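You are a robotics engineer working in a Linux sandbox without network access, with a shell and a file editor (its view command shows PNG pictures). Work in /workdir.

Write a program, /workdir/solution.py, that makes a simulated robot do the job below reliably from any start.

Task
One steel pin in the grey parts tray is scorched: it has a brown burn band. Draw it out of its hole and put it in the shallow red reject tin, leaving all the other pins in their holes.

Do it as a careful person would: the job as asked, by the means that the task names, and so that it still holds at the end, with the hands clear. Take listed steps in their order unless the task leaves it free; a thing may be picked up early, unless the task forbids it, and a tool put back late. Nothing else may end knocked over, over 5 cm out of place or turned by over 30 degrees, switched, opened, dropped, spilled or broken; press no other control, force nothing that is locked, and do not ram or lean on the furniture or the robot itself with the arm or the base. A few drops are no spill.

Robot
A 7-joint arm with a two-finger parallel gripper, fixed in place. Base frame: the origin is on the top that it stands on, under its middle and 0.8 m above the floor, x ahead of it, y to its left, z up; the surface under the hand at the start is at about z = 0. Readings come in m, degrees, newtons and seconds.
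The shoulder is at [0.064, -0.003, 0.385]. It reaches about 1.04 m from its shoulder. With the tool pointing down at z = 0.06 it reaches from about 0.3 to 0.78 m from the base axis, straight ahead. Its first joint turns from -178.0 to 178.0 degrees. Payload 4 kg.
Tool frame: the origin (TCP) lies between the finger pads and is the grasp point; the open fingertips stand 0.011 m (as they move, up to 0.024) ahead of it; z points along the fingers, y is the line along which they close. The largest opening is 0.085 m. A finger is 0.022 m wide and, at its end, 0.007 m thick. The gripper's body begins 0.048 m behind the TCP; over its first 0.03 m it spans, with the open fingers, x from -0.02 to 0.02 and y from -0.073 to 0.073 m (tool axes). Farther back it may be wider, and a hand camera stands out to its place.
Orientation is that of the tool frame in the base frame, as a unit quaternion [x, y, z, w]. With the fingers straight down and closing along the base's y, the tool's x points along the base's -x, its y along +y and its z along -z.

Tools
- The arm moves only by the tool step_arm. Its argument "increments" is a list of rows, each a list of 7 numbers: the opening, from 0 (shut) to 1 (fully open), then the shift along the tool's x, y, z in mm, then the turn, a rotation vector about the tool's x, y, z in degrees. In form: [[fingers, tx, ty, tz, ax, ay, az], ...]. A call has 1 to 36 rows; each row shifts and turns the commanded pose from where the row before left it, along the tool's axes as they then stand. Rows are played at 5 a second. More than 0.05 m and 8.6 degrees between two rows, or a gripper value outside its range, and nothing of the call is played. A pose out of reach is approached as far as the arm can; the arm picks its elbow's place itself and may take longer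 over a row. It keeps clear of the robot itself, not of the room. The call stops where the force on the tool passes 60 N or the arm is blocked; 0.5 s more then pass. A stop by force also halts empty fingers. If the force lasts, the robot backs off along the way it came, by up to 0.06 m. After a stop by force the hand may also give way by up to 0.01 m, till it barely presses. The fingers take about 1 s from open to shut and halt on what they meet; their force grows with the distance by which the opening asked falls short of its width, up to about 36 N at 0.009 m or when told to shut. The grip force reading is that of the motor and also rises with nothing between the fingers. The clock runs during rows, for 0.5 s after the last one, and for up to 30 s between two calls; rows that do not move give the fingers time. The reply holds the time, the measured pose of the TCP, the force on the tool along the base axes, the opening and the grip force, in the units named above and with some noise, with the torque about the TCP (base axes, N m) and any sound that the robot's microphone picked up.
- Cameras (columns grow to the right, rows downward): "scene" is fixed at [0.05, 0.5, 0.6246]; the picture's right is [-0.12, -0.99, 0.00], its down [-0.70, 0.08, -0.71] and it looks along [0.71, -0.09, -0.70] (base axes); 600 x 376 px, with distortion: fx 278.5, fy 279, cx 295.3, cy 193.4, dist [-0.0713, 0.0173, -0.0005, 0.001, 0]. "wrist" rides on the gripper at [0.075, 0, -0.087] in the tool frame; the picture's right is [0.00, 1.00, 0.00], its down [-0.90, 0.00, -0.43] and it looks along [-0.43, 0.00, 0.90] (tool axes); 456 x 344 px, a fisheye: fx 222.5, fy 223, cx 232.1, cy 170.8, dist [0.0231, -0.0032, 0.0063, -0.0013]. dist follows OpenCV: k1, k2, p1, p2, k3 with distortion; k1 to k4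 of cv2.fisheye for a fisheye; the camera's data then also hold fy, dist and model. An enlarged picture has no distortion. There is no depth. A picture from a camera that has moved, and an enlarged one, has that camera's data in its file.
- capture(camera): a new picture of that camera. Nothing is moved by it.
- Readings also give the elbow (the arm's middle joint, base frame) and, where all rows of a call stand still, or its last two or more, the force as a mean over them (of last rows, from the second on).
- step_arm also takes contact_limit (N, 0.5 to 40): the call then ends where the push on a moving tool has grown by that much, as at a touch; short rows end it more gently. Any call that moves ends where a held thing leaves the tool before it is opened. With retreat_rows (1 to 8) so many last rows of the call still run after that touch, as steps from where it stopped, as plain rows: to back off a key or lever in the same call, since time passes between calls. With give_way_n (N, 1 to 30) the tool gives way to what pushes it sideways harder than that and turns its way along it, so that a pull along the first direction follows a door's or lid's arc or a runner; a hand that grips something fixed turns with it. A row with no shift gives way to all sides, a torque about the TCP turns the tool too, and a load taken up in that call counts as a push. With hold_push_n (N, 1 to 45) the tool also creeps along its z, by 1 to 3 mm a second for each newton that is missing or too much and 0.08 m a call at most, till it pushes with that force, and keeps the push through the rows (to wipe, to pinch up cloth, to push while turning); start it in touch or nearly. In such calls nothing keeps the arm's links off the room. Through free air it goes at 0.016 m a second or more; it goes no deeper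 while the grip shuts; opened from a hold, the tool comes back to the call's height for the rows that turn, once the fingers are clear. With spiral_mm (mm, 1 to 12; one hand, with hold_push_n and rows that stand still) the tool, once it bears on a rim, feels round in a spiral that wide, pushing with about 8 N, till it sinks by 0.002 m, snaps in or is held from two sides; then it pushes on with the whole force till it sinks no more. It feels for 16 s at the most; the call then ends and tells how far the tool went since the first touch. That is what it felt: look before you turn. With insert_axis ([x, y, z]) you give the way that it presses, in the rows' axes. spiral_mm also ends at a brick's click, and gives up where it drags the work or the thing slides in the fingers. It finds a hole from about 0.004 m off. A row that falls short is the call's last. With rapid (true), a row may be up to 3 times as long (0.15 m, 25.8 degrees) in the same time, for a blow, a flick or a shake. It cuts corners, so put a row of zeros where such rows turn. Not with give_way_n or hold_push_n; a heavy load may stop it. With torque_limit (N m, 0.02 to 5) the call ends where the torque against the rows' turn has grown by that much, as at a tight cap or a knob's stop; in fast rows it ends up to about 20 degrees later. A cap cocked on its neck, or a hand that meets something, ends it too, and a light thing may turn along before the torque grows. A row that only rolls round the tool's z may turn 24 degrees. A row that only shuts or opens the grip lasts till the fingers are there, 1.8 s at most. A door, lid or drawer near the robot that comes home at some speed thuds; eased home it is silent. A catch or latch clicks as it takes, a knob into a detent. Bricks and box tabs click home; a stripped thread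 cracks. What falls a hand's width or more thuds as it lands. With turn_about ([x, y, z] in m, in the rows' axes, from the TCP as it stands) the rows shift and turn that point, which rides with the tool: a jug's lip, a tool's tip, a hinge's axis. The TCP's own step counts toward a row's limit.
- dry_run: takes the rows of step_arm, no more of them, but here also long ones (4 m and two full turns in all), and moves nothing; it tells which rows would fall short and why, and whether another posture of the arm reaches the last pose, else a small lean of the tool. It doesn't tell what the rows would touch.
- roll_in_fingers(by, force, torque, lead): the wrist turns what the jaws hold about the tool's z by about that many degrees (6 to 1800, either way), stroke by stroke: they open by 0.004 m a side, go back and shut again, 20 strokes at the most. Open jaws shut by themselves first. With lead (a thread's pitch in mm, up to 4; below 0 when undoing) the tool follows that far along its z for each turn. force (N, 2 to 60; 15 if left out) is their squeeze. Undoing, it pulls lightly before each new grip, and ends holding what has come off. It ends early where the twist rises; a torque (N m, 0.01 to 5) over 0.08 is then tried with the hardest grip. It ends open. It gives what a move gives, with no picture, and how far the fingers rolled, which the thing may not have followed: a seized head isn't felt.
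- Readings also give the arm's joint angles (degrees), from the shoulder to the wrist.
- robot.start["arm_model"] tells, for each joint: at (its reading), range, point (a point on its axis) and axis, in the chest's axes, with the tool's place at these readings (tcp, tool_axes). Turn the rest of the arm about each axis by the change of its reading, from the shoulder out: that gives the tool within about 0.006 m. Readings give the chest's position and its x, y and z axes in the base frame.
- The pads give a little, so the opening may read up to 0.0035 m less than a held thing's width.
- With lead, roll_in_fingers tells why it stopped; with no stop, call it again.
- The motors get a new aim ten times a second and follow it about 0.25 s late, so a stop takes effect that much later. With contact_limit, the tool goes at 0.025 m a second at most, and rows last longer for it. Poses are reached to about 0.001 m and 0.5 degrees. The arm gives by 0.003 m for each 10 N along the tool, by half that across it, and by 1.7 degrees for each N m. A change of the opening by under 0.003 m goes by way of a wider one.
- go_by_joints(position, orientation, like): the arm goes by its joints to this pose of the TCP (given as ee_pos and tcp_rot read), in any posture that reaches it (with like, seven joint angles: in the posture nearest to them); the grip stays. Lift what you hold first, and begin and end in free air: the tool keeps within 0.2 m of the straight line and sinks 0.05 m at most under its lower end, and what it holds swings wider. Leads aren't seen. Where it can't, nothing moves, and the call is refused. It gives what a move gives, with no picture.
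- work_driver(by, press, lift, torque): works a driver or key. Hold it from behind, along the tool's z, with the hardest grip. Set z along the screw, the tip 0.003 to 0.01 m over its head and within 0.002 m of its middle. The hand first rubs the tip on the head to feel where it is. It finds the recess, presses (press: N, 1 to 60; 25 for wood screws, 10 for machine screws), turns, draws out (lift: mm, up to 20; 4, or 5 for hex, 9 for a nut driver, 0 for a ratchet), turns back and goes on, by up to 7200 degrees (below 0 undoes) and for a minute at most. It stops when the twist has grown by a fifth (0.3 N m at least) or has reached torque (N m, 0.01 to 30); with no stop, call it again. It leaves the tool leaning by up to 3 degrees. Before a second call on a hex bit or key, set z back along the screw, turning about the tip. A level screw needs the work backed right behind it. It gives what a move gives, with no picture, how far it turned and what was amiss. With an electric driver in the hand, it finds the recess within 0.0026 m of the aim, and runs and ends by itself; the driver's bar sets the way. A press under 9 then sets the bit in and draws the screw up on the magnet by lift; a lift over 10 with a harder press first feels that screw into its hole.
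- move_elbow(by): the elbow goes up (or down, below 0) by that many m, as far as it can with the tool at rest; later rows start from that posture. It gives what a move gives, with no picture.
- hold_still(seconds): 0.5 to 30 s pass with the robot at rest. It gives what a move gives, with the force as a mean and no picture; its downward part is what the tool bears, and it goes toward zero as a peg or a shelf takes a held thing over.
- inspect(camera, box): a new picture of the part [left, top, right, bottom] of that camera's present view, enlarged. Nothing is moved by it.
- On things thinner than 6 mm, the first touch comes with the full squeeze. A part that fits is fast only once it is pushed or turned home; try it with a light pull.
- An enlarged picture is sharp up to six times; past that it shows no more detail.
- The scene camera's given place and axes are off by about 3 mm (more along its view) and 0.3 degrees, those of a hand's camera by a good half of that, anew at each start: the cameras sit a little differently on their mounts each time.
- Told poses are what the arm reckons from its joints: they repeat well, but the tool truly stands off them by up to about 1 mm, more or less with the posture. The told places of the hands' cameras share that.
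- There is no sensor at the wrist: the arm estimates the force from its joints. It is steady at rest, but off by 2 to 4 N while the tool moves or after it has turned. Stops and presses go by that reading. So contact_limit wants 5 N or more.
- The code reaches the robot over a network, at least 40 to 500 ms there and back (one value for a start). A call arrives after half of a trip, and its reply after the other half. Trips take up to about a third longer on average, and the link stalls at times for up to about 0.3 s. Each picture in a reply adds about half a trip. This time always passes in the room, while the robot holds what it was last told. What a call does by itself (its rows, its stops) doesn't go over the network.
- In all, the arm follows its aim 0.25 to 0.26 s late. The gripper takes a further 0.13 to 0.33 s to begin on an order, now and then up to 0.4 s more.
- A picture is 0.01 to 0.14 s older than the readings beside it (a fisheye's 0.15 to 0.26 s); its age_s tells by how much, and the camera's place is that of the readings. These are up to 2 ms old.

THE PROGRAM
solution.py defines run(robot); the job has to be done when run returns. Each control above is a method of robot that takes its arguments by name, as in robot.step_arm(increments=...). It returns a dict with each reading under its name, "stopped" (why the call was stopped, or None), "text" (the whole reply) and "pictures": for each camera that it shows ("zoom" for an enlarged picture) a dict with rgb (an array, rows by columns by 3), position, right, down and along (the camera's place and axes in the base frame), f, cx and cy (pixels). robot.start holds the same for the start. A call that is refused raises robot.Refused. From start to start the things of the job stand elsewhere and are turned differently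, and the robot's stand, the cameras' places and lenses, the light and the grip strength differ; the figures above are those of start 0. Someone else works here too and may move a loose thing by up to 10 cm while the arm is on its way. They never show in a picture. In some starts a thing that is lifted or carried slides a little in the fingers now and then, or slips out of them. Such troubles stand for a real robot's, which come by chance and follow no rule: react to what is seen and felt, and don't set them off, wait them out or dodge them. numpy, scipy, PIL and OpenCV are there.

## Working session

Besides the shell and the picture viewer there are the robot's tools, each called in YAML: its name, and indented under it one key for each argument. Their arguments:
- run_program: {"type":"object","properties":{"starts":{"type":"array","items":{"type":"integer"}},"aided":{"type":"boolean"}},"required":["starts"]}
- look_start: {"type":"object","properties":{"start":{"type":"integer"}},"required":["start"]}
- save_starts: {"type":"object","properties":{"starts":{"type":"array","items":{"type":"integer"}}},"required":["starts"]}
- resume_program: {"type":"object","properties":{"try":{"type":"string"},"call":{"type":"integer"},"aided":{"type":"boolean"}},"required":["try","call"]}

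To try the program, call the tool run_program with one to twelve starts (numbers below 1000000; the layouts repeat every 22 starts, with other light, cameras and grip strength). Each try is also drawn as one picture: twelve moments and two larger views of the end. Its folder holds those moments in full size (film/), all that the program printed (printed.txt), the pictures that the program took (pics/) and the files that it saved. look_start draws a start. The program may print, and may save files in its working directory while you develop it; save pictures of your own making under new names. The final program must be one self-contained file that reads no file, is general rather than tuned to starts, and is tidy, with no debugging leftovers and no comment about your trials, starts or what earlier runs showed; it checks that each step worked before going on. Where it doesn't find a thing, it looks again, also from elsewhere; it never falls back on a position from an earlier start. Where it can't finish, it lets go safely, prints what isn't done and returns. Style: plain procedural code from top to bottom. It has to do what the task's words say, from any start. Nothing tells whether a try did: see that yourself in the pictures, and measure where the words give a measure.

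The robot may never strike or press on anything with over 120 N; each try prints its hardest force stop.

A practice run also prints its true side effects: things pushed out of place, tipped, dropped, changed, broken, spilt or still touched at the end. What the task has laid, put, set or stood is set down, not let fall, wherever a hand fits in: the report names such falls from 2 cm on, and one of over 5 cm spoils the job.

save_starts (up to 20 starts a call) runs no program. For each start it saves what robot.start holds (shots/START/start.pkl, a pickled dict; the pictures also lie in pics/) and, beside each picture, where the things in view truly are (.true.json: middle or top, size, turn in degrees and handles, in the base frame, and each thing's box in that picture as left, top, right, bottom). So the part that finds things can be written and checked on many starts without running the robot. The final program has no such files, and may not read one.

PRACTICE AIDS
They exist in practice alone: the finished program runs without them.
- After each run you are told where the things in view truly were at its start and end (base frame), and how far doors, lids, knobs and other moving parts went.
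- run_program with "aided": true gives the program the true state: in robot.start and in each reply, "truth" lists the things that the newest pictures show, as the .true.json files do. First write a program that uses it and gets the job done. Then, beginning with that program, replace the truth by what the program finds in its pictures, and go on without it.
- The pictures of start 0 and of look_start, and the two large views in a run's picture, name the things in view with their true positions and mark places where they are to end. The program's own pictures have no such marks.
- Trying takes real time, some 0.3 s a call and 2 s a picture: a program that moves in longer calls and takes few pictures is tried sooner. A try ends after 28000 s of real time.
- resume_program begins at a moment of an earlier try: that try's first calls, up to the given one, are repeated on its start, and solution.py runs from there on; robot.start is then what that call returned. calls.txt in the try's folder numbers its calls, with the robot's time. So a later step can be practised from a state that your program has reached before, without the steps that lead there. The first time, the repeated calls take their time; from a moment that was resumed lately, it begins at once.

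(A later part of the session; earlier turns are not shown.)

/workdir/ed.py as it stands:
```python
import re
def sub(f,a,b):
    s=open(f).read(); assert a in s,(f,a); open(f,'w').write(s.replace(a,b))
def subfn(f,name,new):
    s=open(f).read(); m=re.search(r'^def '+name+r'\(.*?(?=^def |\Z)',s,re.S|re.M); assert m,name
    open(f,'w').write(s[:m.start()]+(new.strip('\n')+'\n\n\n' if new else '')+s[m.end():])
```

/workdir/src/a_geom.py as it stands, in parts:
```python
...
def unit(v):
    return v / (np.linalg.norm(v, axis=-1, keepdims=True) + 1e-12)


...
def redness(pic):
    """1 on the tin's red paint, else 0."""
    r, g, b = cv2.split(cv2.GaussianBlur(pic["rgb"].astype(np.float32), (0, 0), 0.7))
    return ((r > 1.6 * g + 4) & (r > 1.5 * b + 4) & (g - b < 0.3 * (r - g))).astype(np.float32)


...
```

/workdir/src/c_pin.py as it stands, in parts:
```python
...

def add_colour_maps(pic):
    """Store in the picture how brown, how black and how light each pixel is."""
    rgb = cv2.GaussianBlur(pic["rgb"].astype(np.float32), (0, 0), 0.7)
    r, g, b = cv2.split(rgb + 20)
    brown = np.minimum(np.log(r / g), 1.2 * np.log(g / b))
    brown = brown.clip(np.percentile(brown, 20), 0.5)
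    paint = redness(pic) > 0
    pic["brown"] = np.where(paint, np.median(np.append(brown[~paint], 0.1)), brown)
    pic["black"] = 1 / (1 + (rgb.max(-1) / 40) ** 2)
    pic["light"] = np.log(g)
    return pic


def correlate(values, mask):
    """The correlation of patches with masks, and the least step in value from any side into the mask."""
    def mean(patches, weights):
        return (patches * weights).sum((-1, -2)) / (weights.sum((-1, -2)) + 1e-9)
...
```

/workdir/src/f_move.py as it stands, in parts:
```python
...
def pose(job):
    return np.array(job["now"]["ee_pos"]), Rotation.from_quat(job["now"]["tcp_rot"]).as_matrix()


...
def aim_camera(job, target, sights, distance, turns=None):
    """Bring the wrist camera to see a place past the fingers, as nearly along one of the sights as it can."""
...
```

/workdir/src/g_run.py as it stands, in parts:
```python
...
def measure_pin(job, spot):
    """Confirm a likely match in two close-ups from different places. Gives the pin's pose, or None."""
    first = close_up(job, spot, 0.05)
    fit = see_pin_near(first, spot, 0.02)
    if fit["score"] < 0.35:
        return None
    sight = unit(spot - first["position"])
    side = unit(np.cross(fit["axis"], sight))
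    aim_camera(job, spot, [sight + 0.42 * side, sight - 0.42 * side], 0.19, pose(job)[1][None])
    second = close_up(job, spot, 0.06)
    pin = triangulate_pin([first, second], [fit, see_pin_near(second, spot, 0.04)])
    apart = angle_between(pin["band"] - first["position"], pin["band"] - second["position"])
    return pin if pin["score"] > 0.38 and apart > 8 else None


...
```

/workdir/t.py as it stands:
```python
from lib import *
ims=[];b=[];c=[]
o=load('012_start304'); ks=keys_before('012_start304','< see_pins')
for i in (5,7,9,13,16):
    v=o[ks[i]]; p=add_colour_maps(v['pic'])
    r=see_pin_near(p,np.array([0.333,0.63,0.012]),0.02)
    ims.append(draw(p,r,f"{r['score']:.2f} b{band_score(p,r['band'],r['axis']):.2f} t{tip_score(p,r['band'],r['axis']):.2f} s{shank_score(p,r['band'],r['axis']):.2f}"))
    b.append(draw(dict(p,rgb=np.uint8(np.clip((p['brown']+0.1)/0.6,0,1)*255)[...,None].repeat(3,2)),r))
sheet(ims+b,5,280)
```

View /workdir/pics/a.png

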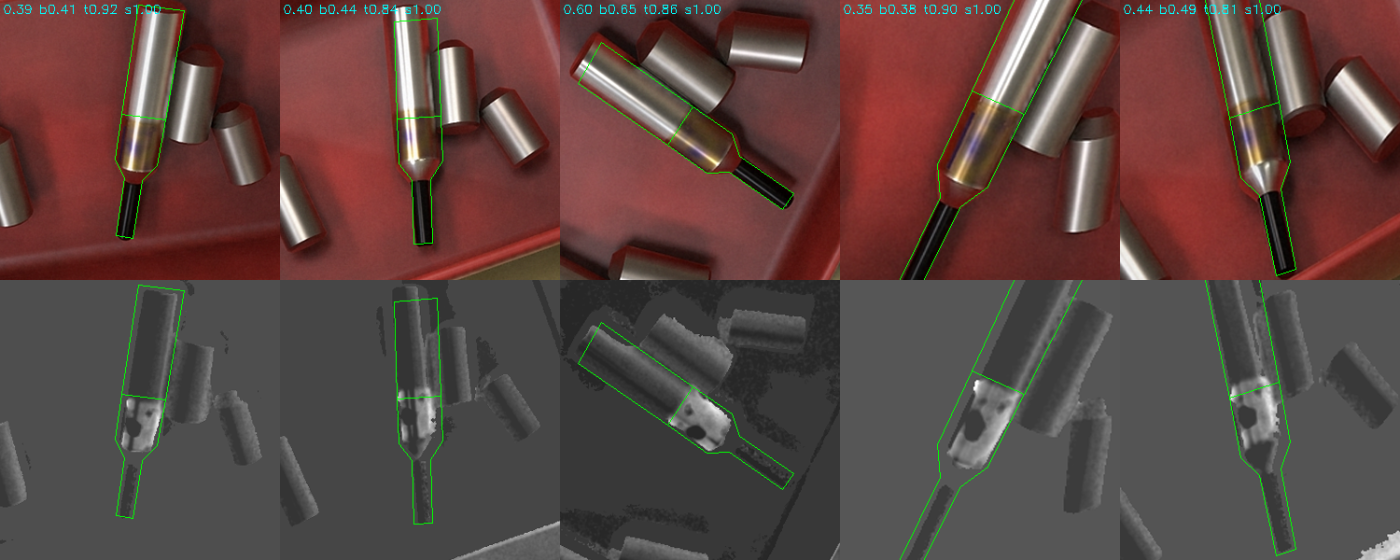

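```bash
cd /workdir && while pgrep -f tp.py >/dev/null; do sleep 5; done; cut -c1-200 tp.out; python - <<'E'
from ed import *
subfn('src/c_pin.py','add_colour_maps','''
def add_colour_maps(pic):
    """Store in the picture how brown, how black and how light each pixel is."""
    millimetre = pic["f"] * 0.005
    rgb = cv2.GaussianBlur(pic["rgb"].astype(np.float32), (0, 0), max(0.7, 0.3 * millimetre))
    r, g, b = cv2.split(rgb + 20)
    brown, paint = np.minimum(np.log(r / g), 1.2 * np.log(g / b)), redness(pic) > 0
    neutral = np.percentile(np.append(brown[~paint], 0), 30)
    brown = np.float32(np.where(paint, neutral, brown.clip(neutral, 0.5)))
    # Glints and blue temper spots leave gaps in the band.
    gap = cv2.getStructuringElement(cv2.MORPH_ELLIPSE, (2 * round(2 * millimetre) + 1,) * 2)
    pic["brown"] = cv2.morphologyEx(brown, cv2.MORPH_CLOSE, gap)
    pic["black"] = 1 / (1 + (rgb.max(-1) / 40) ** 2)
    pic["light"] = np.log(g)
    return pic
''')
sub('src/g_run.py','''    sight = unit(spot - first["position"])
    side = unit(np.cross(fit["axis"], sight))
    aim_camera(job, spot, [sight + 0.42 * side, sight - 0.42 * side], 0.19, pose(job)[1][None])
''','''    sight, axes = unit(spot - first["position"]), pose(job)[1]
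    aim_camera(job, spot, [sight + 0.42 * axes[:, 1], sight - 0.42 * axes[:, 1]], 0.19, axes[None])
''')
E
python t.py
```

```text
over [56, 61, 61, 35, 34, 38, 32, 36, 56, 53, 35, 39, 61, 33, 36, 34, 50, 35, 62, 61] clutter [22, 22, 24]
overz [45, 49, 65, 66, 47, 70, 49, 47, 69, 66, 48, 49, 67, 46, 50, 49, 49, 49, 49, 67] clutter [22, 22, 23]
near [66, 71, 64, 66, 68, 72, 69, 69, 69, 66, 69, 69, 69, 70, 70, 71, 69, 71, 70, 70] clutter [19, 20, 21]
pre [66, 71, 63, 65, 66, 72, 68, 69, 66, 62, 64, 67, 69, 69, 71, 69, 68, 68, 68, 69] clutter [17, 19, 21]
end [45, 73, 62, 70, 74, 66, 48, 67, 68, 74, 65] clutter [15, 17, 23]
endz [54, 71, 66, 64, 73, 61, 61, 69, 81, 76, 68] clutter [11, 27, 28]
extra [28] clutter [12]
fark [64, 55, 34, 58, 60, 57, 46, 48, 66, 66, -11, 43, 60, 71] clutter [18, 18, 26]
farzk [69, 78, 47, 77, 78, 86, 75, 69, 65, 70, -12, 62, 73, 84] clutter [15, 16, 18]
midk [72, 44, 36, 69, 51, 80, 65, 74, 75, -20, -19, 50, 57, 82] clutter [20, 20, 22]
midzk [73, 50, 27, 76, 52, 86, 72, 71, 74, 71, -6, 62, 63, 86] clutter [12, 14, 19]
prek [56, 78, 78, 53, 76, 73, 56, 72, 76, 43, 56, 70, 77, 64] clutter [15, 17, 28]
[59 3 1 2 t4/0] [62 -2 2 2 t3/0] [60 3 2 -1 t4/0] [62 3 1 -2 t3/0] [66 5 -0 -3 t4/0] [66 1 1 0 t4/0] [64 -0 -1 -2 t1/0] [60 -2 0 -3 t2/0] [66 5 -3 -4 t3/0] [58 2 1 0 t4/0] [62 0 -1 -1 t2/0] [63 0 -1 1
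```

```bash
cd /workdir && OMP_NUM_THREADS=1 OPENBLAS_NUM_THREADS=1 timeout 570 python tp.py | cut -c1-700
```

```text
over [56, 59, 59, 35, 33, 38, 33, 36, 54, 52, 35, 38, 60, 34, 35, 34, 33, 35, 59, 40] clutter [21, 21, 22]
overz [47, 53, 65, 64, 50, 48, 53, 52, 68, 48, 51, 54, 52, 50, 54, 51, 53, 51, 52, 48] clutter [21, 21, 22]
near [64, 71, 64, 65, 69, 72, 69, 69, 70, 64, 70, 68, 69, 73, 70, 71, 68, 70, 70, 69] clutter [19, 20, 20]
pre [65, 70, 65, 66, 67, 71, 69, 69, 66, 64, 67, 67, 68, 69, 71, 70, 68, 68, 69, 69] clutter [15, 16, 19]
end [56, 72, 63, 71, 75, 68, 67, 69, 74, 75, 62] clutter [18, 24, 27]
endz [59, 71, 71, 63, 77, 59, 66, 71, 80, 76, 68] clutter [18, 22, 22]
extra [27] clutter [10]
fark [64, 56, 34, 58, 58, 58, 46, 48, 66, 67, 11, 42, 61, 74] clutter [18, 19, 26]
farzk [76, 78, 43, 81, 78, 87, 79, 85, 82, 83, -17, 62, 74, 87] clutter [13, 14, 16]
midk [74, 46, 33, 70, 51, 80, 66, 76, 76, -17, -18, 50, 57, 81] clutter [17, 18, 22]
midzk [79, 52, 31, 81, 54, 88, 78, 84, 84, 85, -9, 62, 65, 88] clutter [12, 13, 18]
prek [68, 79, 78, 71, 76, 83, 66, 85, 83, 62, 54, 71, 77, 82] clutter [17, 19, 33]
[56 3 1 2 t4/0] [61 -1 2 2 t3/0] [59 3 1 -1 t5/0] [61 4 1 -3 t4/0] [65 4 -0 -3 t4/0] [65 1 1 0 t5/0] [64 1 -0 -3 t4/0] [60 -1 0 -3 t2/0] [65 5 -3 -4 t4/0] [57 3 1 -0 t5/0] [61 1 -1 -2 t2/0] [62 -0 -1 1 t4/0] [64 2 -0 -1 t4/0] [75 1 0 -2 t88/90] [62 1 1 -0 t5/0] [60 1 0 0 t2/0] [39 2 -0 1 t4/0] [60 3 -1 -3 t2/0] [75 -2 -2 3 t92/90] [64 -1 1 0 t3/0] [64 -1 1 0 t1/0] [84 -2 1 1 t91/90] [59 -1 -1 2 t5/0] [77 0 0 -1 t91/90] [83 2 -1 -4 t90/90] [80 -1 -0 2 t91/90] [83 -0 -0 -2 t91/90] [63 -0 -1 1 t4/0] [0 -8 8 -21 t161/90] [58 0 -0 -0 t4/0] [61 2 0 -4 t47/47] [61 2 -1 -1 t3/0] [63 1 -2 -1 t1/0] [86 -0 -2 3 t93/90] 409.9173173904419
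```

```bash
cd /workdir && cat build.sh && wc -l src/*.py dev.py && cat src/a_geom.py src/b_see.py
```

```text
#!/bin/bash
cd /workdir; cat src/*.py > solution.py; [ "$1" = dev ] && cat dev.py >> solution.py; [ -n "$2" ] && cat $2 >> solution.py; python -c "import solution"; wc -l solution.py
  128 src/a_geom.py
   78 src/b_see.py
  127 src/c_pin.py
   20 src/d_cal.py
  138 src/e_plan.py
  132 src/f_move.py
  199 src/g_run.py
   49 dev.py
  871 total
"""Draw the scorched pin out of the parts tray and lay it in the red reject tin.

Lengths are in metres and angles in degrees, in the base frame unless a name or comment says otherwise.
"""
import cv2
import numpy as np
from scipy import ndimage
from scipy.spatial.transform import Rotation

UP = np.array([0.0, 0.0, 1.0])
FLAT = np.array([1.0, 1.0, 0.0])

# The tray, along and across its rows of holes.
TRAY_TOP = 0.040
TRAY_HALF = np.array([0.175, 0.142])
HANDLE_HALF = np.array([0.213, 0.062])
HOLE_PITCH = np.array([0.0203, 0.032])
HOLE_COUNT = (12, 9)

# The tin, along and across its long side.
TIN_RIM, TIN_FLOOR = 0.035, 0.003
TIN_HALF = np.array([0.065, 0.045])
TIN_FLOOR_HALF = np.array([0.061, 0.041])

# A pin, along its axis from the middle of the burn band: steel shank, cone, thin black tip.
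PIN_FOOT, PIN_SHOULDER, PIN_NECK, PIN_TIP, PIN_END = -0.0355, 0.0065, 0.0115, 0.0205, 0.0295
SHANK_RADIUS, TIP_RADIUS = 0.006, 0.0025
SEATED_BAND = TRAY_TOP + 0.0185

# The arm, and the hand in the tool's axes.
SHOULDER = np.array([0.064, -0.003, 0.385])
WRIST_REACH, HAND_LENGTH, ROLL_LIMIT = 0.715, 0.31, 150
WIDE, NARROW = 0.085, 0.021
OPEN_TIPS, SHUT_TIPS, PAD_POINT, FINGER_HALF = 0.011, 0.024, 0.018, 0.011
CAMERA = np.array([0.075, 0.0, -0.087])


# ---------------------------------------------------------------- geometry

def wrap(angle):
    return (angle + 180) % 360 - 180


def unit(v):
    return v / (np.linalg.norm(v, axis=-1, keepdims=True) + 1e-12)


def level(heading):
    """The horizontal unit vector of a heading."""
    angle = np.radians(heading)
    return np.stack([np.cos(angle), np.sin(angle), 0 * angle], -1)


def downward(heading, tilt):
    """The unit vector that leans from straight down toward a heading."""
    return level(heading) * np.sin(np.radians(tilt)) - UP * np.cos(np.radians(tilt))


def bearing(v):
    return np.degrees(np.arctan2(v[..., 1], v[..., 0]))


def angle_between(a, b):
    return np.degrees(np.arccos(np.clip((unit(a) * unit(b)).sum(-1), -1, 1)))


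def plan_axes(heading):
    """Two rows: the directions along and across a heading."""
    return np.array([level(heading), level(heading + 90)])


def in_plan(thing, points):
    """Places along and across a thing, from its centre."""
    return (points - thing["centre"]) @ plan_axes(thing["heading"]).T


def grid(*ticks):
    return np.stack(np.meshgrid(*ticks, indexing="ij"), -1)


def hole_places():
    """The tray's holes, along and across it."""
    return grid(*[np.arange(n) - (n - 1) / 2 for n in HOLE_COUNT]).reshape(-1, 2) * HOLE_PITCH


# ---------------------------------------------------------------- cameras

def project(pic, points):
    """Pixel columns and rows of points; far outside the picture for points that it can't show."""
    d = points - pic["position"]
    depth = np.maximum(d @ pic["along"], 1e-4)
    x, y = d @ pic["right"] / depth, d @ pic["down"] / depth
    r = np.hypot(x, y) + 1e-9
    if pic.get("model") == "fisheye":
        t = np.arctan(r)
        scale = t * np.polyval([*pic["dist"][::-1], 1], t * t) / r
        x, y = x * scale, y * scale
    elif "dist" in pic:
        k1, k2, p1, p2, k3 = pic["dist"]
        scale = np.polyval([k3, k2, k1, 1], r * r)
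        x, y = (x * scale + 2 * p1 * x * y + p2 * (r * r + 2 * x * x),
                y * scale + 2 * p2 * x * y + p1 * (r * r + 2 * y * y))
    pixels = np.stack([pic["f"] * x + pic["cx"], pic.get("fy", pic["f"]) * y + pic["cy"]], -1)
    return np.where(r[..., None] < 2.0, pixels, -1e4)


def sample(pic, image, points, **outside):
    """The values of a one-channel image where the points show in it."""
    pixels = project(pic, points)
    return ndimage.map_coordinates(image, [pixels[..., 1], pixels[..., 0]], order=1, **outside)


def brightness(pic):
    return pic["rgb"].astype(np.float32).mean(-1) + 4


def redness(pic):
    """1 on the tin's red paint, else 0."""
    r, g, b = cv2.split(cv2.GaussianBlur(pic["rgb"].astype(np.float32), (0, 0), 0.7))
    return ((r > 1.6 * g + 4) & (r > 1.5 * b + 4) & (g - b < 0.3 * (r - g))).astype(np.float32)


def floor_grid(centre, half, step, height, heading=0.0):
    """A square of points on a level plane."""
    ticks = np.arange(-half, half + step / 2, step)
    return centre * FLAT + grid(ticks, ticks) @ plan_axes(heading) + height * UP


# ---------------------------------------------------------------- seeing the tray and the tin

def hole_pattern(heading, step):
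    """Two kernels for the tray from above: a dot for each hole, and a busy field in a plain margin."""
    size = int(0.23 / step)
    pattern = np.zeros((2 * size + 1, 2 * size + 1), np.uint8)
    for x, y, _ in hole_places() @ plan_axes(heading) / step + size:
        cv2.circle(pattern, (round(y * 16), round(x * 16)), round(16 * 0.005 / step), 255, -1, cv2.LINE_AA, 4)
    pattern = pattern.astype(np.float32)
    pattern -= cv2.GaussianBlur(pattern, (0, 0), 0.008 / step)
    plan = np.abs(floor_grid(0 * UP, size * step, step, 0) @ plan_axes(heading).T)
    beyond = (plan - HOLE_PITCH * HOLE_COUNT / 2).max(-1)
    field, margin = beyond < 0, (beyond > 0) & (beyond < 0.03)
    return pattern / np.abs(pattern).sum(), np.float32(field / field.sum() - 0.5 * margin / margin.sum())


def match_holes(pic, centre, half, step, headings):
    """The best fit of the hole pattern in a square of the picture."""
    points = floor_grid(centre, half, step, TRAY_TOP)
    shade = sample(pic, np.log(brightness(pic)), points, cval=4.5)
    spots = np.tanh((cv2.GaussianBlur(shade, (0, 0), 0.008 / step) - shade) / 0.2)
    best = {"score": -1.0}
    for heading in headings:
        dots, busy = hole_pattern(heading, step)
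        fit = cv2.filter2D(spots, -1, dots) * (0.5 + cv2.filter2D(np.abs(spots), -1, busy))
        at = np.unravel_index(fit.argmax(), fit.shape)
        if fit[at] > best["score"]:
            best = {"score": float(fit[at]), "centre": points[at] * FLAT, "heading": float(heading)}
    return best


def see_tray(pic):
    """The tray's centre and the heading of its rows, away from the robot, with a score."""
    tray = match_holes(pic, 0 * UP, 1.1, 0.004, np.arange(0, 180, 3))
    tray = match_holes(pic, tray["centre"], 0.28, 0.002, tray["heading"] + np.arange(-2, 2.1, 0.5))
    if level(tray["heading"]) @ tray["centre"] < 0:
        tray["heading"] -= 180
    return tray


def see_tin(pic, centre, half, step):
    """The red patch that is most like the tin's outline, with its misfit; None if there is none."""
    points = floor_grid(centre, half, step, TIN_RIM)
    red = sample(pic, redness(pic), points) > 0.5
    red = ndimage.binary_opening(red)
    patches, count = ndimage.label(ndimage.binary_dilation(red, iterations=round(0.012 / step)))
    shrink = 1 - TIN_RIM / pic["position"][2]
    best = None
    for label in range(1, count + 1):
        patch = points[red & (patches == label)]
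        if len(patch) * step ** 2 < 0.002:
            continue
        turn = cv2.minAreaRect(np.float32(patch[:, :2] * 1000))[2]
        for heading in (turn, turn + 90):
            axes = plan_axes(heading)
            plan = (patch - pic["position"]) @ axes.T
            sign = np.sign(plan.mean(0))
            near, far = (plan * sign).min(0), (plan * sign).max(0)
            # The edges far from the camera are the rim; the near ones may be the foot of the wall.
            middle = far + step / 2 - TIN_HALF
            gap = near - step / 2 - np.minimum(middle - TIN_HALF, (middle - TIN_FLOOR_HALF) * shrink)
            misfit = float(np.abs(gap).max())
            if best is None or misfit < best["misfit"]:
                best = {"centre": pic["position"] * FLAT + ((middle + gap / 2) * sign) @ axes,
                        "heading": heading, "misfit": misfit}
    return best


def see_clutter(pic, tin):
    """A millimetre map of the tin's floor: 0 where it is free, rising near its walls and the scrap in it."""
    floor = floor_grid(tin["centre"], 0.1, 0.001, TIN_FLOOR + SHANK_RADIUS, tin["heading"])
    room = (TIN_FLOOR_HALF - np.abs(in_plan(tin, floor))).min(-1)
    r, g, _ = cv2.split(cv2.GaussianBlur(pic["rgb"].astype(np.float32), (0, 0), 0.7) + 4)
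    tint = sample(pic, np.log(r / g), floor)
    scrap = np.float32((tint < 0.4 * np.median(tint[room > 0])) & (room > 0))
    return cv2.GaussianBlur(ndimage.maximum_filter(scrap, 7), (0, 0), 2.5) + np.maximum(1 - room / 0.008, 0)
```

```bash
cd /workdir && cat src/c_pin.py src/d_cal.py
```

```text
# ---------------------------------------------------------------- seeing the scorched pin

def add_colour_maps(pic):
    """Store in the picture how brown, how black and how light each pixel is."""
    millimetre = pic["f"] * 0.005
    rgb = cv2.GaussianBlur(pic["rgb"].astype(np.float32), (0, 0), max(0.7, 0.3 * millimetre))
    r, g, b = cv2.split(rgb + 20)
    brown, paint = np.minimum(np.log(r / g), 1.2 * np.log(g / b)), redness(pic) > 0
    neutral = np.percentile(np.append(brown[~paint], 0), 30)
    brown = np.float32(np.where(paint, neutral, brown.clip(neutral, 0.5)))
    # Glints and blue temper spots leave gaps in the band.
    gap = cv2.getStructuringElement(cv2.MORPH_ELLIPSE, (2 * round(2 * millimetre) + 1,) * 2)
    pic["brown"] = cv2.morphologyEx(brown, cv2.MORPH_CLOSE, gap)
    pic["black"] = 1 / (1 + (rgb.max(-1) / 40) ** 2)
    pic["light"] = np.log(g)
    return pic


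def correlate(values, mask):
    """The correlation of patches with masks, and the least step in value from any side into the mask."""
    def mean(patches, weights):
        return (patches * weights).sum((-1, -2)) / (weights.sum((-1, -2)) + 1e-9)

    halves = [pair for k in (-1, -2) for pair in zip(np.split(values, 2, k), np.split(1 - mask, 2, k))]
    step = mean(values, mask) - np.max([mean(*half) for half in halves], 0)
    values, mask = (a - a.mean((-1, -2), keepdims=True) for a in (values, mask))
    match = (values * mask).mean((-1, -2)) / (values.std((-1, -2)) * mask.std((-1, -2)) + 1e-6)
    return match.clip(min=0), step.clip(min=0)


def cylinder_patch(pic, colour, band, axis, start, end, radius, capped=False):
    """A patch of a colour map round a stretch of the pin, and the mask of that stretch in it."""
    band, axis = np.broadcast_arrays(band, axis)
    middle, half = band + axis * (start + end) / 2, (end - start) / 2
    sight = unit(middle - pic["position"])
    side = unit(np.cross(axis, sight))
    lengthwise = np.cross(sight, side)
    spread, facing = ((axis * v).sum(-1)[..., None, None] for v in (lengthwise, -sight))
    s, w = np.meshgrid(np.linspace(-1, 1, 16) * (radius + 0.0025), np.linspace(-1, 1, 24) * (half + radius + 0.001))
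    points = (middle[..., None, None, :] + s[..., None] * side[..., None, None, :]
              + w[..., None] * lengthwise[..., None, None, :])
    bulge = facing * np.sqrt(np.maximum(radius ** 2 - s ** 2, 0))
    low, high = -half * spread - bulge, half * spread + (np.abs(bulge) if capped else -bulge)
    inside = np.minimum(np.minimum(w - low, high - w), radius - np.abs(s))
    return sample(pic, pic[colour], points, mode="nearest"), np.clip(0.5 + inside / 0.0012, 0, 1)


def band_score(pic, band, axis):
    match, step = correlate(*cylinder_patch(pic, "brown", band, axis, -PIN_SHOULDER, PIN_SHOULDER, SHANK_RADIUS))
    return match * np.tanh(step / 0.08)


def tip_score(pic, band, axis):
    match, step = correlate(*cylinder_patch(pic, "black", band, axis, PIN_NECK, PIN_END, TIP_RADIUS, capped=True))
    return match * np.tanh((step / 0.15) ** 2)


def shank_score(pic, band, axis):
    """The shiny shank shows stripes along itself."""
    light = cylinder_patch(pic, "light", band, axis, -0.024, -0.01, SHANK_RADIUS)[0][..., 6:18, :]
    across = np.abs(np.diff(light.mean(-2))).mean(-1)
    along = np.abs(np.diff(light, axis=-2)).mean((-1, -2))
    return np.clip(across / (along + 0.04), 0.3, 1)


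def pin_score(pic, band, axis):
    """How much the picture looks like the scorched pin, for arrays of band places and axes: 0 to 1."""
    return band_score(pic, band, axis) * np.sqrt(tip_score(pic, band, axis) * shank_score(pic, band, axis))


def refine_pin(pics, band, axis, depth_spread):
    """Close in on the best score nearby: draw poses, keep the best of them, and draw again round those."""
    rng = np.random.default_rng(0)
    sight = np.tile(unit(band - pics[0]["position"]), 2)
    ends = np.hstack([band, band + PIN_TIP * axis]) + rng.normal(0, 0.0015, (200, 6))
    ends += rng.normal(0, depth_spread, (200, 1)) * sight + rng.normal(0, 0.003, (200, 1)) * sight * np.repeat([1, 0], 3)
    for _ in range(8):
        axes = unit(ends[:, 3:] - ends[:, :3])
        bands = ends[:, 3:] - PIN_TIP * axes
        scores = np.prod([pin_score(pic, bands, axes) for pic in pics], 0) ** (1 / len(pics))
        best = np.hstack([bands, ends[:, 3:]])[np.argsort(-scores)[:16]]
        ends = np.vstack([best, rng.multivariate_normal(best[:5].mean(0), np.cov(best.T) + 1e-8 * np.eye(6), 100)])
    return {"band": bands[scores.argmax()], "axis": axes[scores.argmax()], "score": float(scores.max())}


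def see_pins(pic, points):
    """Matches of the scorched pin, the best first, on a millimetre grid of places where its band may be."""
    brown = sample(pic, pic["brown"], points, cval=float(np.median(pic["brown"])))
    blob = cv2.GaussianBlur(brown, (0, 0), 3.5) - cv2.GaussianBlur(brown, (0, 0), 9)
    peaks = blob == ndimage.maximum_filter(blob, 9)
    spots = points[peaks][np.argsort(-blob[peaks])[:20]]
    axes = np.array([-downward(heading, tilt) for tilt, count in ((0, 1), (20, 16), (40, 29), (65, 40), (90, 45))
                     for heading in np.linspace(0, 360, count, endpoint=False)])
    fits = []
    for spot in sorted(spots, key=lambda spot: -pin_score(pic, spot, axes).max())[:3]:
        bands = spot + 0.002 * np.vstack([0 * UP, level(np.arange(0, 360, 72))])
        scores = pin_score(pic, bands[:, None], axes)
        band, axis = np.unravel_index(scores.argmax(), scores.shape)
        fits.append(dict(refine_pin([pic], bands[band], axes[axis], 0.012), spot=spot))
    return sorted(fits, key=lambda fit: -fit["score"])


def see_pin_near(pic, place, half):
    return see_pins(pic, floor_grid(place, half, 0.001, place[2]))[0]


def see_slide(pic, band, axis):
    """How far along its axis the held pin's band is from where it should be; 0 if it can't be made out."""
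    slides = np.arange(-0.03, 0.03, 0.001)
    scores = band_score(pic, band + np.outer(slides, axis), axis)
    return slides[scores.argmax()] if scores.max() > 0.3 else 0.0


def crossing(origins, targets):
    """The point nearest to the lines through each origin and its target."""
    across = [np.eye(3) - np.outer(d, d) for d in unit(np.array(targets) - origins)]
    return np.linalg.solve(sum(across), sum(a @ o for a, o in zip(across, origins)))


def triangulate_pin(pics, fits):
    """The pin's pose in space from its matches in pictures taken from different places."""
    origins = [pic["position"] for pic in pics]
    band = crossing(origins, [fit["band"] for fit in fits])
    tip = crossing(origins, [fit["band"] + PIN_TIP * fit["axis"] for fit in fits])
    return refine_pin(pics, tip - PIN_TIP * unit(tip - band), unit(tip - band), 0.003)


def see_mount_error(pic, tcp, axes, opening):
    """How far the wrist camera sits from its told place (tool axes), from the outline of the open pads."""
    edges, outward = [], []
    for side in (-1, 1):
        y = side * opening / 2
        for t in np.linspace(-0.009, 0.009, 10):
            edges += [[t, y, OPEN_TIPS], [-FINGER_HALF, y, t], [FINGER_HALF, y + side * (0.0035 + t / 3), OPEN_TIPS]]
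            outward += [[0, -side, 0], [0, -side, 0], [0.6, 0, 0.8]]
    edges, outward = np.array(edges), np.array(outward)
    shade = np.log(np.minimum(cv2.GaussianBlur(brightness(pic), (0, 0), 0.8), 120))
    error = np.zeros(3)
    for step in (0.0007, 0.00015):
        errors = error + grid(*[np.arange(-10, 11) * step] * 3).reshape(-1, 3)
        outside, inside = (sample(pic, shade, tcp + (edges + d * outward - errors[:, None]) @ axes.T)
                           for d in (0.0006, -0.0006))
        contrast = np.tanh(outside - inside).mean(1)
        error = errors[contrast.argmax()]
    return error, float(contrast.max())
```

```bash
cd /workdir && cat src/e_plan.py src/f_move.py
```

```text
# ---------------------------------------------------------------- poses of the hand

def hand_axes(heading, pointing):
    """The tool's axes, as columns: fingers down and closing across a heading, then swung to point as given."""
    across, halfway = level(heading + 90), unit(pointing - UP)
    y = across - 2 * halfway * (halfway * across).sum(-1, keepdims=True)
    return np.stack([np.cross(y, pointing), y, pointing], -1)


def heading_of(axes):
    return np.degrees(np.arctan2(-axes[..., 0, 1] - axes[..., 1, 0], axes[..., 1, 1] - axes[..., 0, 0]))


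def roll_of(tcp, axes):
    """About what the last joint reads at a pose."""
    return wrap(heading_of(axes) + 180 - bearing(tcp - SHOULDER))


def hand_turns(job, step, banks=(0,)):
    """Orientations to choose from: all headings, leaning fore and aft, and banking sideways."""
    headings = job["tray"]["heading"] + np.arange(0, 360, step)
    angles = grid(headings, 180 - np.linspace(-35, 35, 9), banks).reshape(-1, 3)
    return Rotation.from_euler("ZYX", angles, degrees=True).as_matrix()


def strain(job, tcp, axes):
    """0 for poses within reach that keep the arm in the open sector between tray and tin; 1 is too much."""
    arm = tcp - HAND_LENGTH * axes[..., 2] - SHOULDER
    tray, tin = (unit((job[name]["centre"] - SHOULDER) * FLAT) for name in ("tray", "tin"))
    outside = angle_between(arm * FLAT, tray + tin) - angle_between(tray, tin) / 2 - 5
    return (np.maximum(np.linalg.norm(arm, axis=-1) - WRIST_REACH, 0) / 0.012 + np.maximum(outside, 0) / 8
            + np.maximum(np.abs(roll_of(tcp, axes)) - ROLL_LIMIT, 0) / 10)


def hand_outline(opening):
    """Points on the hand, in the tool's axes: pads, their backs, knuckles, body and camera."""
    pad, tips = opening / 2, np.interp(opening, [0.03, WIDE], [SHUT_TIPS, OPEN_TIPS])
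    width = np.linspace(-FINGER_HALF, FINGER_HALF, 6)
    parts = [grid(width, [pad, pad + 0.007], tips - np.arange(0, 0.04, 0.007)),
             grid(width, [pad + 0.014], tips - np.arange(0.009, 0.05, 0.007)),
             grid([-0.02, 0, 0.02], pad + np.linspace(0.005, 0.03, 5), [-0.025]),
             grid([-0.02, 0, 0.02], np.linspace(0, 0.073, 10), [-0.048]),
             grid([-0.04, 0.04, 0.07, 0.095], np.linspace(0, 0.03, 5), [-0.08])]
    half = np.vstack([part.reshape(-1, 3) for part in parts])
    return np.vstack([half, half * [1, -1, 1]])


def pin_outline(band, axis):
    """Points round the shank and the tip's end of a pin that the pads hold, in the tool's axes."""
    ring = level(np.arange(0, 360, 45)) @ [np.cross(axis, [0, 1, 0]), [0, 1, 0], axis] * SHANK_RADIUS
    shank = band + np.linspace(PIN_FOOT, PIN_SHOULDER, 4)[:, None, None] * axis + ring
    return np.vstack([*shank, band + PIN_END * axis])


def placed(points, tcp, axes):
    """Points of the tool in the base frame, for one pose or an array of them."""
    return tcp[..., None, :] + points @ np.swapaxes(axes, -1, -2)


def ground_height(job, points, margin):
    """The height of the bench, tray or tin under points, with the things widened by a margin."""
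    tray, tin = (np.abs(in_plan(job[name], points)) for name in ("tray", "tin"))
    return np.select([(tray < TRAY_HALF + margin).all(-1) | (tray < HANDLE_HALF + margin).all(-1),
                      (tin < TIN_FLOOR_HALF - margin).all(-1), (tin < TIN_HALF + margin).all(-1)],
                     [TRAY_TOP, TIN_FLOOR, TIN_RIM], 0.0)


def nearest_hole(tray, points):
    middle = (np.array(HOLE_COUNT) - 1) / 2
    index = np.clip(np.round(in_plan(tray, points) / HOLE_PITCH + middle), 0, 2 * middle)
    return tray["centre"] + (index - middle) * HOLE_PITCH @ plan_axes(tray["heading"])


def pins_height(job, points, margin):
    """The height of the other pins under points; every hole but the scorched pin's counts as filled."""
    holes = nearest_hole(job["tray"], points)
    distance = np.linalg.norm(points * FLAT - holes, axis=-1) - margin
    if job["hole"] is not None:
        distance[np.linalg.norm(holes - job["hole"], axis=-1) < 0.01] = np.inf
    return np.select([distance < TIP_RADIUS, distance < SHANK_RADIUS],
                     [SEATED_BAND + PIN_END, SEATED_BAND + PIN_NECK], 0.0)


def plan_grip(job, pin):
    """The pose in which the pads cover most of the shank and meet nothing else; None if there is none."""
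    turns = hand_turns(job, 4, banks=(-16, -8, 0, 8, 16))
    turns = turns[np.abs(turns[..., 1] @ pin["axis"]) < 0.2]
    outline = hand_outline(NARROW)
    shank = pin["band"] + np.arange(PIN_FOOT, PIN_SHOULDER, 0.001)[:, None] * pin["axis"]
    best, best_cost = None, np.inf
    for along in (-0.012, -0.004, -0.020, 0.004, -0.030):
        tcps = pin["band"] + along * pin["axis"] - PAD_POINT * turns[..., 2] - 0.005 * UP
        points = placed(outline, tcps, turns)
        tcps[:, 2] += np.maximum((ground_height(job, points, 0.003) + 0.002 - points[..., 2]).max(-1), 0)
        points = placed(outline, tcps, turns)
        crowding = sum((pins_height(job, points, margin) > points[..., 2]).mean(-1) for margin in (-0.002, 0.001))
        x, _, z = np.moveaxis((shank - tcps[:, None]) @ turns, -1, 0)
        covered = 0.001 * np.clip(np.minimum(FINGER_HALF - np.abs(x), SHUT_TIPS - z) / 0.004, 0, 1).sum(-1)
        effort = strain(job, tcps, turns)
        skew, endways = (np.abs(turns[..., k] @ pin["axis"]) for k in (1, 2))
        off_rows = np.abs(turns[..., 1] @ level(job["tray"]["heading"]))
        cost = (effort + 10 * crowding + 2 * skew + endways ** 2 + 0.1 * turns[:, 2, 0] + 0.5 * off_rows
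                + 10 * abs(along + 0.012) - np.minimum(covered / 0.012, 1))
        cost[(covered < 0.003) | (effort > 1)] = np.inf
        if cost.min() < best_cost:
            best, best_cost = (tcps[cost.argmin()], turns[cost.argmin()]), cost.min()
    return best


def plan_release(job):
    """The pose in which the held pin rests lowest on a free part of the tin's floor."""
    tin, (band, axis) = job["tin"], job["held"]
    spots = floor_grid(tin["centre"], 0.048, 0.004, TIN_FLOOR, tin["heading"])
    spots = spots[(np.abs(in_plan(tin, spots)) < TIN_FLOOR_HALF - 0.01).all(-1)]
    outline = np.vstack([hand_outline(NARROW), pin_outline(band, axis)])
    fingertips = outline[outline[:, 2] == SHUT_TIPS]
    turns = hand_turns(job, 10)
    turns = turns[strain(job, tin["centre"] + TIN_RIM * UP, turns) < 1]
    slopes = np.abs(turns[:, 2] @ axis)
    best, best_cost = None, np.inf
    for axes in turns[slopes < slopes.min(initial=1) + 0.3]:
        length = PIN_END - PIN_FOOT
        lying = grid(np.linspace(-0.5, 0.5, 12) * length, [-0.004, 0.004]) @ plan_axes(bearing(axes @ axis))
        tcps = spots + lying[0].mean(0) - axes @ (band + PIN_FOOT * axis)
        points = placed(outline, tcps, axes)
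        tcps[:, 2] += (ground_height(job, points, 0.005) - points[..., 2]).max(-1)
        cost = strain(job, tcps, axes) + (tcps + axes @ band)[:, 2] / 0.03
        for footprint in (spots[:, None] + lying.reshape(-1, 3), placed(fingertips, tcps, axes)):
            cells = np.moveaxis(in_plan(tin, footprint), -1, 0) / 0.001 + len(tin["clutter"]) // 2
            met = ndimage.map_coordinates(tin["clutter"], cells, order=1, mode="nearest")
            cost += met.mean(-1) + 0.3 * met.max(-1)
        if cost.min() < best_cost:
            best, best_cost = (tcps[cost.argmin()], axes), cost.min()
    if best is None:
        raise RuntimeError("the reject tin is out of reach")
    return best


# ---------------------------------------------------------------- moving and looking

def pose(job):
    return np.array(job["now"]["ee_pos"]), Rotation.from_quat(job["now"]["tcp_rot"]).as_matrix()


def holds_shank(job):
    return 0.008 < job["now"]["opening"] < 0.0145


def play(job, steps, **limits):
    """Play steps at the present grip, and keep track of a held pin. True if nothing stopped them."""
    rows = [[float(v) for v in (job["grip"] / WIDE, *step)] for step in steps]
    for first in range(0, len(rows), 36):
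        had_shank = holds_shank(job)
        job["now"] = job["robot"].step_arm(increments=rows[first:first + 36], **limits)
        if job["held"]:
            job["pin_near"], (band, axis) = pose(job)[0] * FLAT, job["held"]
            if job["now"]["opening"] < 0.001:
                job["held"] = None
            elif had_shank and not holds_shank(job):
                job["held"] = band - PIN_END * axis, axis
        if job["now"]["stopped"]:
            return False
    return True


def set_grip(job, opening):
    if opening != job["grip"]:
        job["grip"], job["held"] = opening, None
        play(job, np.zeros((3, 6)))


def way_to(job, tcp, axes, step, per_step=1):
    """Poses on a line from the present one, rolling the way round that the last joint allows."""
    here, turned = pose(job)
    joint = job["now"]["joint angles"][6]
    turn = (roll_of(tcp, axes) - joint - wrap(roll_of(here, turned) - joint)
            + wrap(bearing(tcp - SHOULDER) - bearing(here - SHOULDER)))
    swing = angle_between(turned[:, 2], axes[:, 2])
    count = int(max(np.linalg.norm(tcp - here) / step, (abs(turn) + 1.2 * swing) / 8)) + 1
    t = np.linspace(0, 1, count * per_step + 1)
    pointing = unit(turned[:, 2] + np.outer(t, axes[:, 2] - turned[:, 2]))
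    return here + np.outer(t, tcp - here), hand_axes(heading_of(turned) + t * turn, pointing)


def follow(job, places, turns, **limits):
    """Go through poses, of which the first is the present one. True if the hand got to the last."""
    back = np.swapaxes(turns[:-1], 1, 2)
    shifts = (back @ np.diff(places, axis=0)[..., None])[..., 0]
    rolls = Rotation.from_matrix(back @ turns[1:]).as_rotvec(degrees=True)
    played = play(job, np.hstack([1000 * shifts, rolls]), **limits)
    return played and np.linalg.norm(pose(job)[0] - places[-1]) < 0.004


def move(job, tcp, axes, step=0.015):
    return follow(job, *way_to(job, tcp, axes, step))


def creep(job, tcp, axes, limit=8):
    """Go slowly, and stop at a touch. True if the hand got there."""
    return follow(job, *way_to(job, tcp, axes, 0.004), contact_limit=limit)


def clear_height(job, tcp, axes):
    """The lowest height, from a pose up, at which the hand and a held pin pass over the tray, pins and tin."""
    outline = hand_outline(job["now"]["opening"])
    if job["held"]:
        band, axis = job["held"]
        outline = np.vstack([outline, pin_outline(band - 0.01 * axis, axis)])
    points = placed(outline, tcp, axes)
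    tops = np.maximum(pins_height(job, points, 0.005), ground_height(job, points, 0.015).clip(min=TIN_RIM))
    return tcp[..., 2] + np.maximum((tops + 0.007 - points[..., 2]).max(-1), 0)


def travel(job, tcp, axes):
    """Go to a pose, or as near above it as is clear. Ends early if a held pin is lost."""
    carrying = job["held"] is not None
    places, turns = way_to(job, tcp, axes, 0.015 if carrying else 0.025, per_step=6)
    heights, ticks = clear_height(job, places, turns), np.arange(len(places)) / 6
    places, turns = places[::6], turns[::6]
    # Each row keeps the height that the way needs up to its neighbours, and ramps toward greater ones.
    places[:, 2] = (heights - 0.03 * np.maximum(np.abs(ticks[::6, None] - ticks) - 1, 0)).max(1)
    if places[0, 2] > pose(job)[0][2] + 0.002:
        arrived = move(job, places[0], turns[0])
    else:
        places[0], arrived = pose(job)[0], True
    if arrived and follow(job, places, turns) and places[-1, 2] > heights[-1] + 0.002:
        move(job, tcp * FLAT + heights[-1] * UP, axes)
    if job["now"]["stopped"] and (job["held"] or not carrying):
        raise RuntimeError(f"the arm was stopped on its way ({job['now']['stopped']})")


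def aim_camera(job, target, sights, distance, turns=None):
    """Bring the wrist camera to see a place past the fingers, as nearly along one of the sights as it can."""
    turns = hand_turns(job, 10) if turns is None else turns
    middle = np.array([-0.24, 0, 1])
    rays = unit(middle + grid([-0.1, 0, 0.15], np.linspace(-0.45, 0.45, 7), [0]).reshape(-1, 3))
    lines = rays @ np.swapaxes(turns, 1, 2)
    tcps = target - distance * lines - (turns @ CAMERA)[:, None]
    here, turned = pose(job)
    cost = (np.min([angle_between(lines, sight) for sight in sights], 0)
            + (1.2 if len(turns) > 1 else 0.2) * angle_between(rays, middle)
            + 60 * strain(job, tcps, turns[:, None])
            + 0.08 * np.abs(roll_of(tcps, turns[:, None]) - roll_of(here, turned)))
    turn, ray = np.unravel_index(cost.argmin(), cost.shape)
    travel(job, tcps[turn, ray], turns[turn])


def take_picture(job, camera, box=None):
    """A new picture, enlarged if a box is given, with the wrist camera's place corrected."""
    if box is None:
        pic = dict(job["robot"].capture(camera=camera)["pictures"][camera])
    else:
        pic = dict(job["robot"].inspect(camera=camera, box=box)["pictures"]["zoom"])
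    if camera == "wrist":
        pic["position"] = pic["position"] + pose(job)[1] @ job["mount"]
    return add_colour_maps(pic)


def close_up(job, target, half):
    """An enlarged wrist picture of a place."""
    first = job["robot"].start
    lens, (tcp, axes) = first["pictures"]["wrist"], pose(job)
    # The camera rides with the tool, so its first picture tells where any point of the tool's frame shows.
    point = first["ee_pos"] + Rotation.from_quat(first["tcp_rot"]).apply((target - tcp) @ axes)
    size = np.array(lens["rgb"].shape[1::-1])
    reach = min(half * lens["f"] / np.linalg.norm(point - lens["position"]), size.min() / 2)
    middle = np.clip(project(lens, point), reach, size - reach)
    return take_picture(job, "wrist", [int(v) for v in (*(middle - reach), *(middle + reach))])
```

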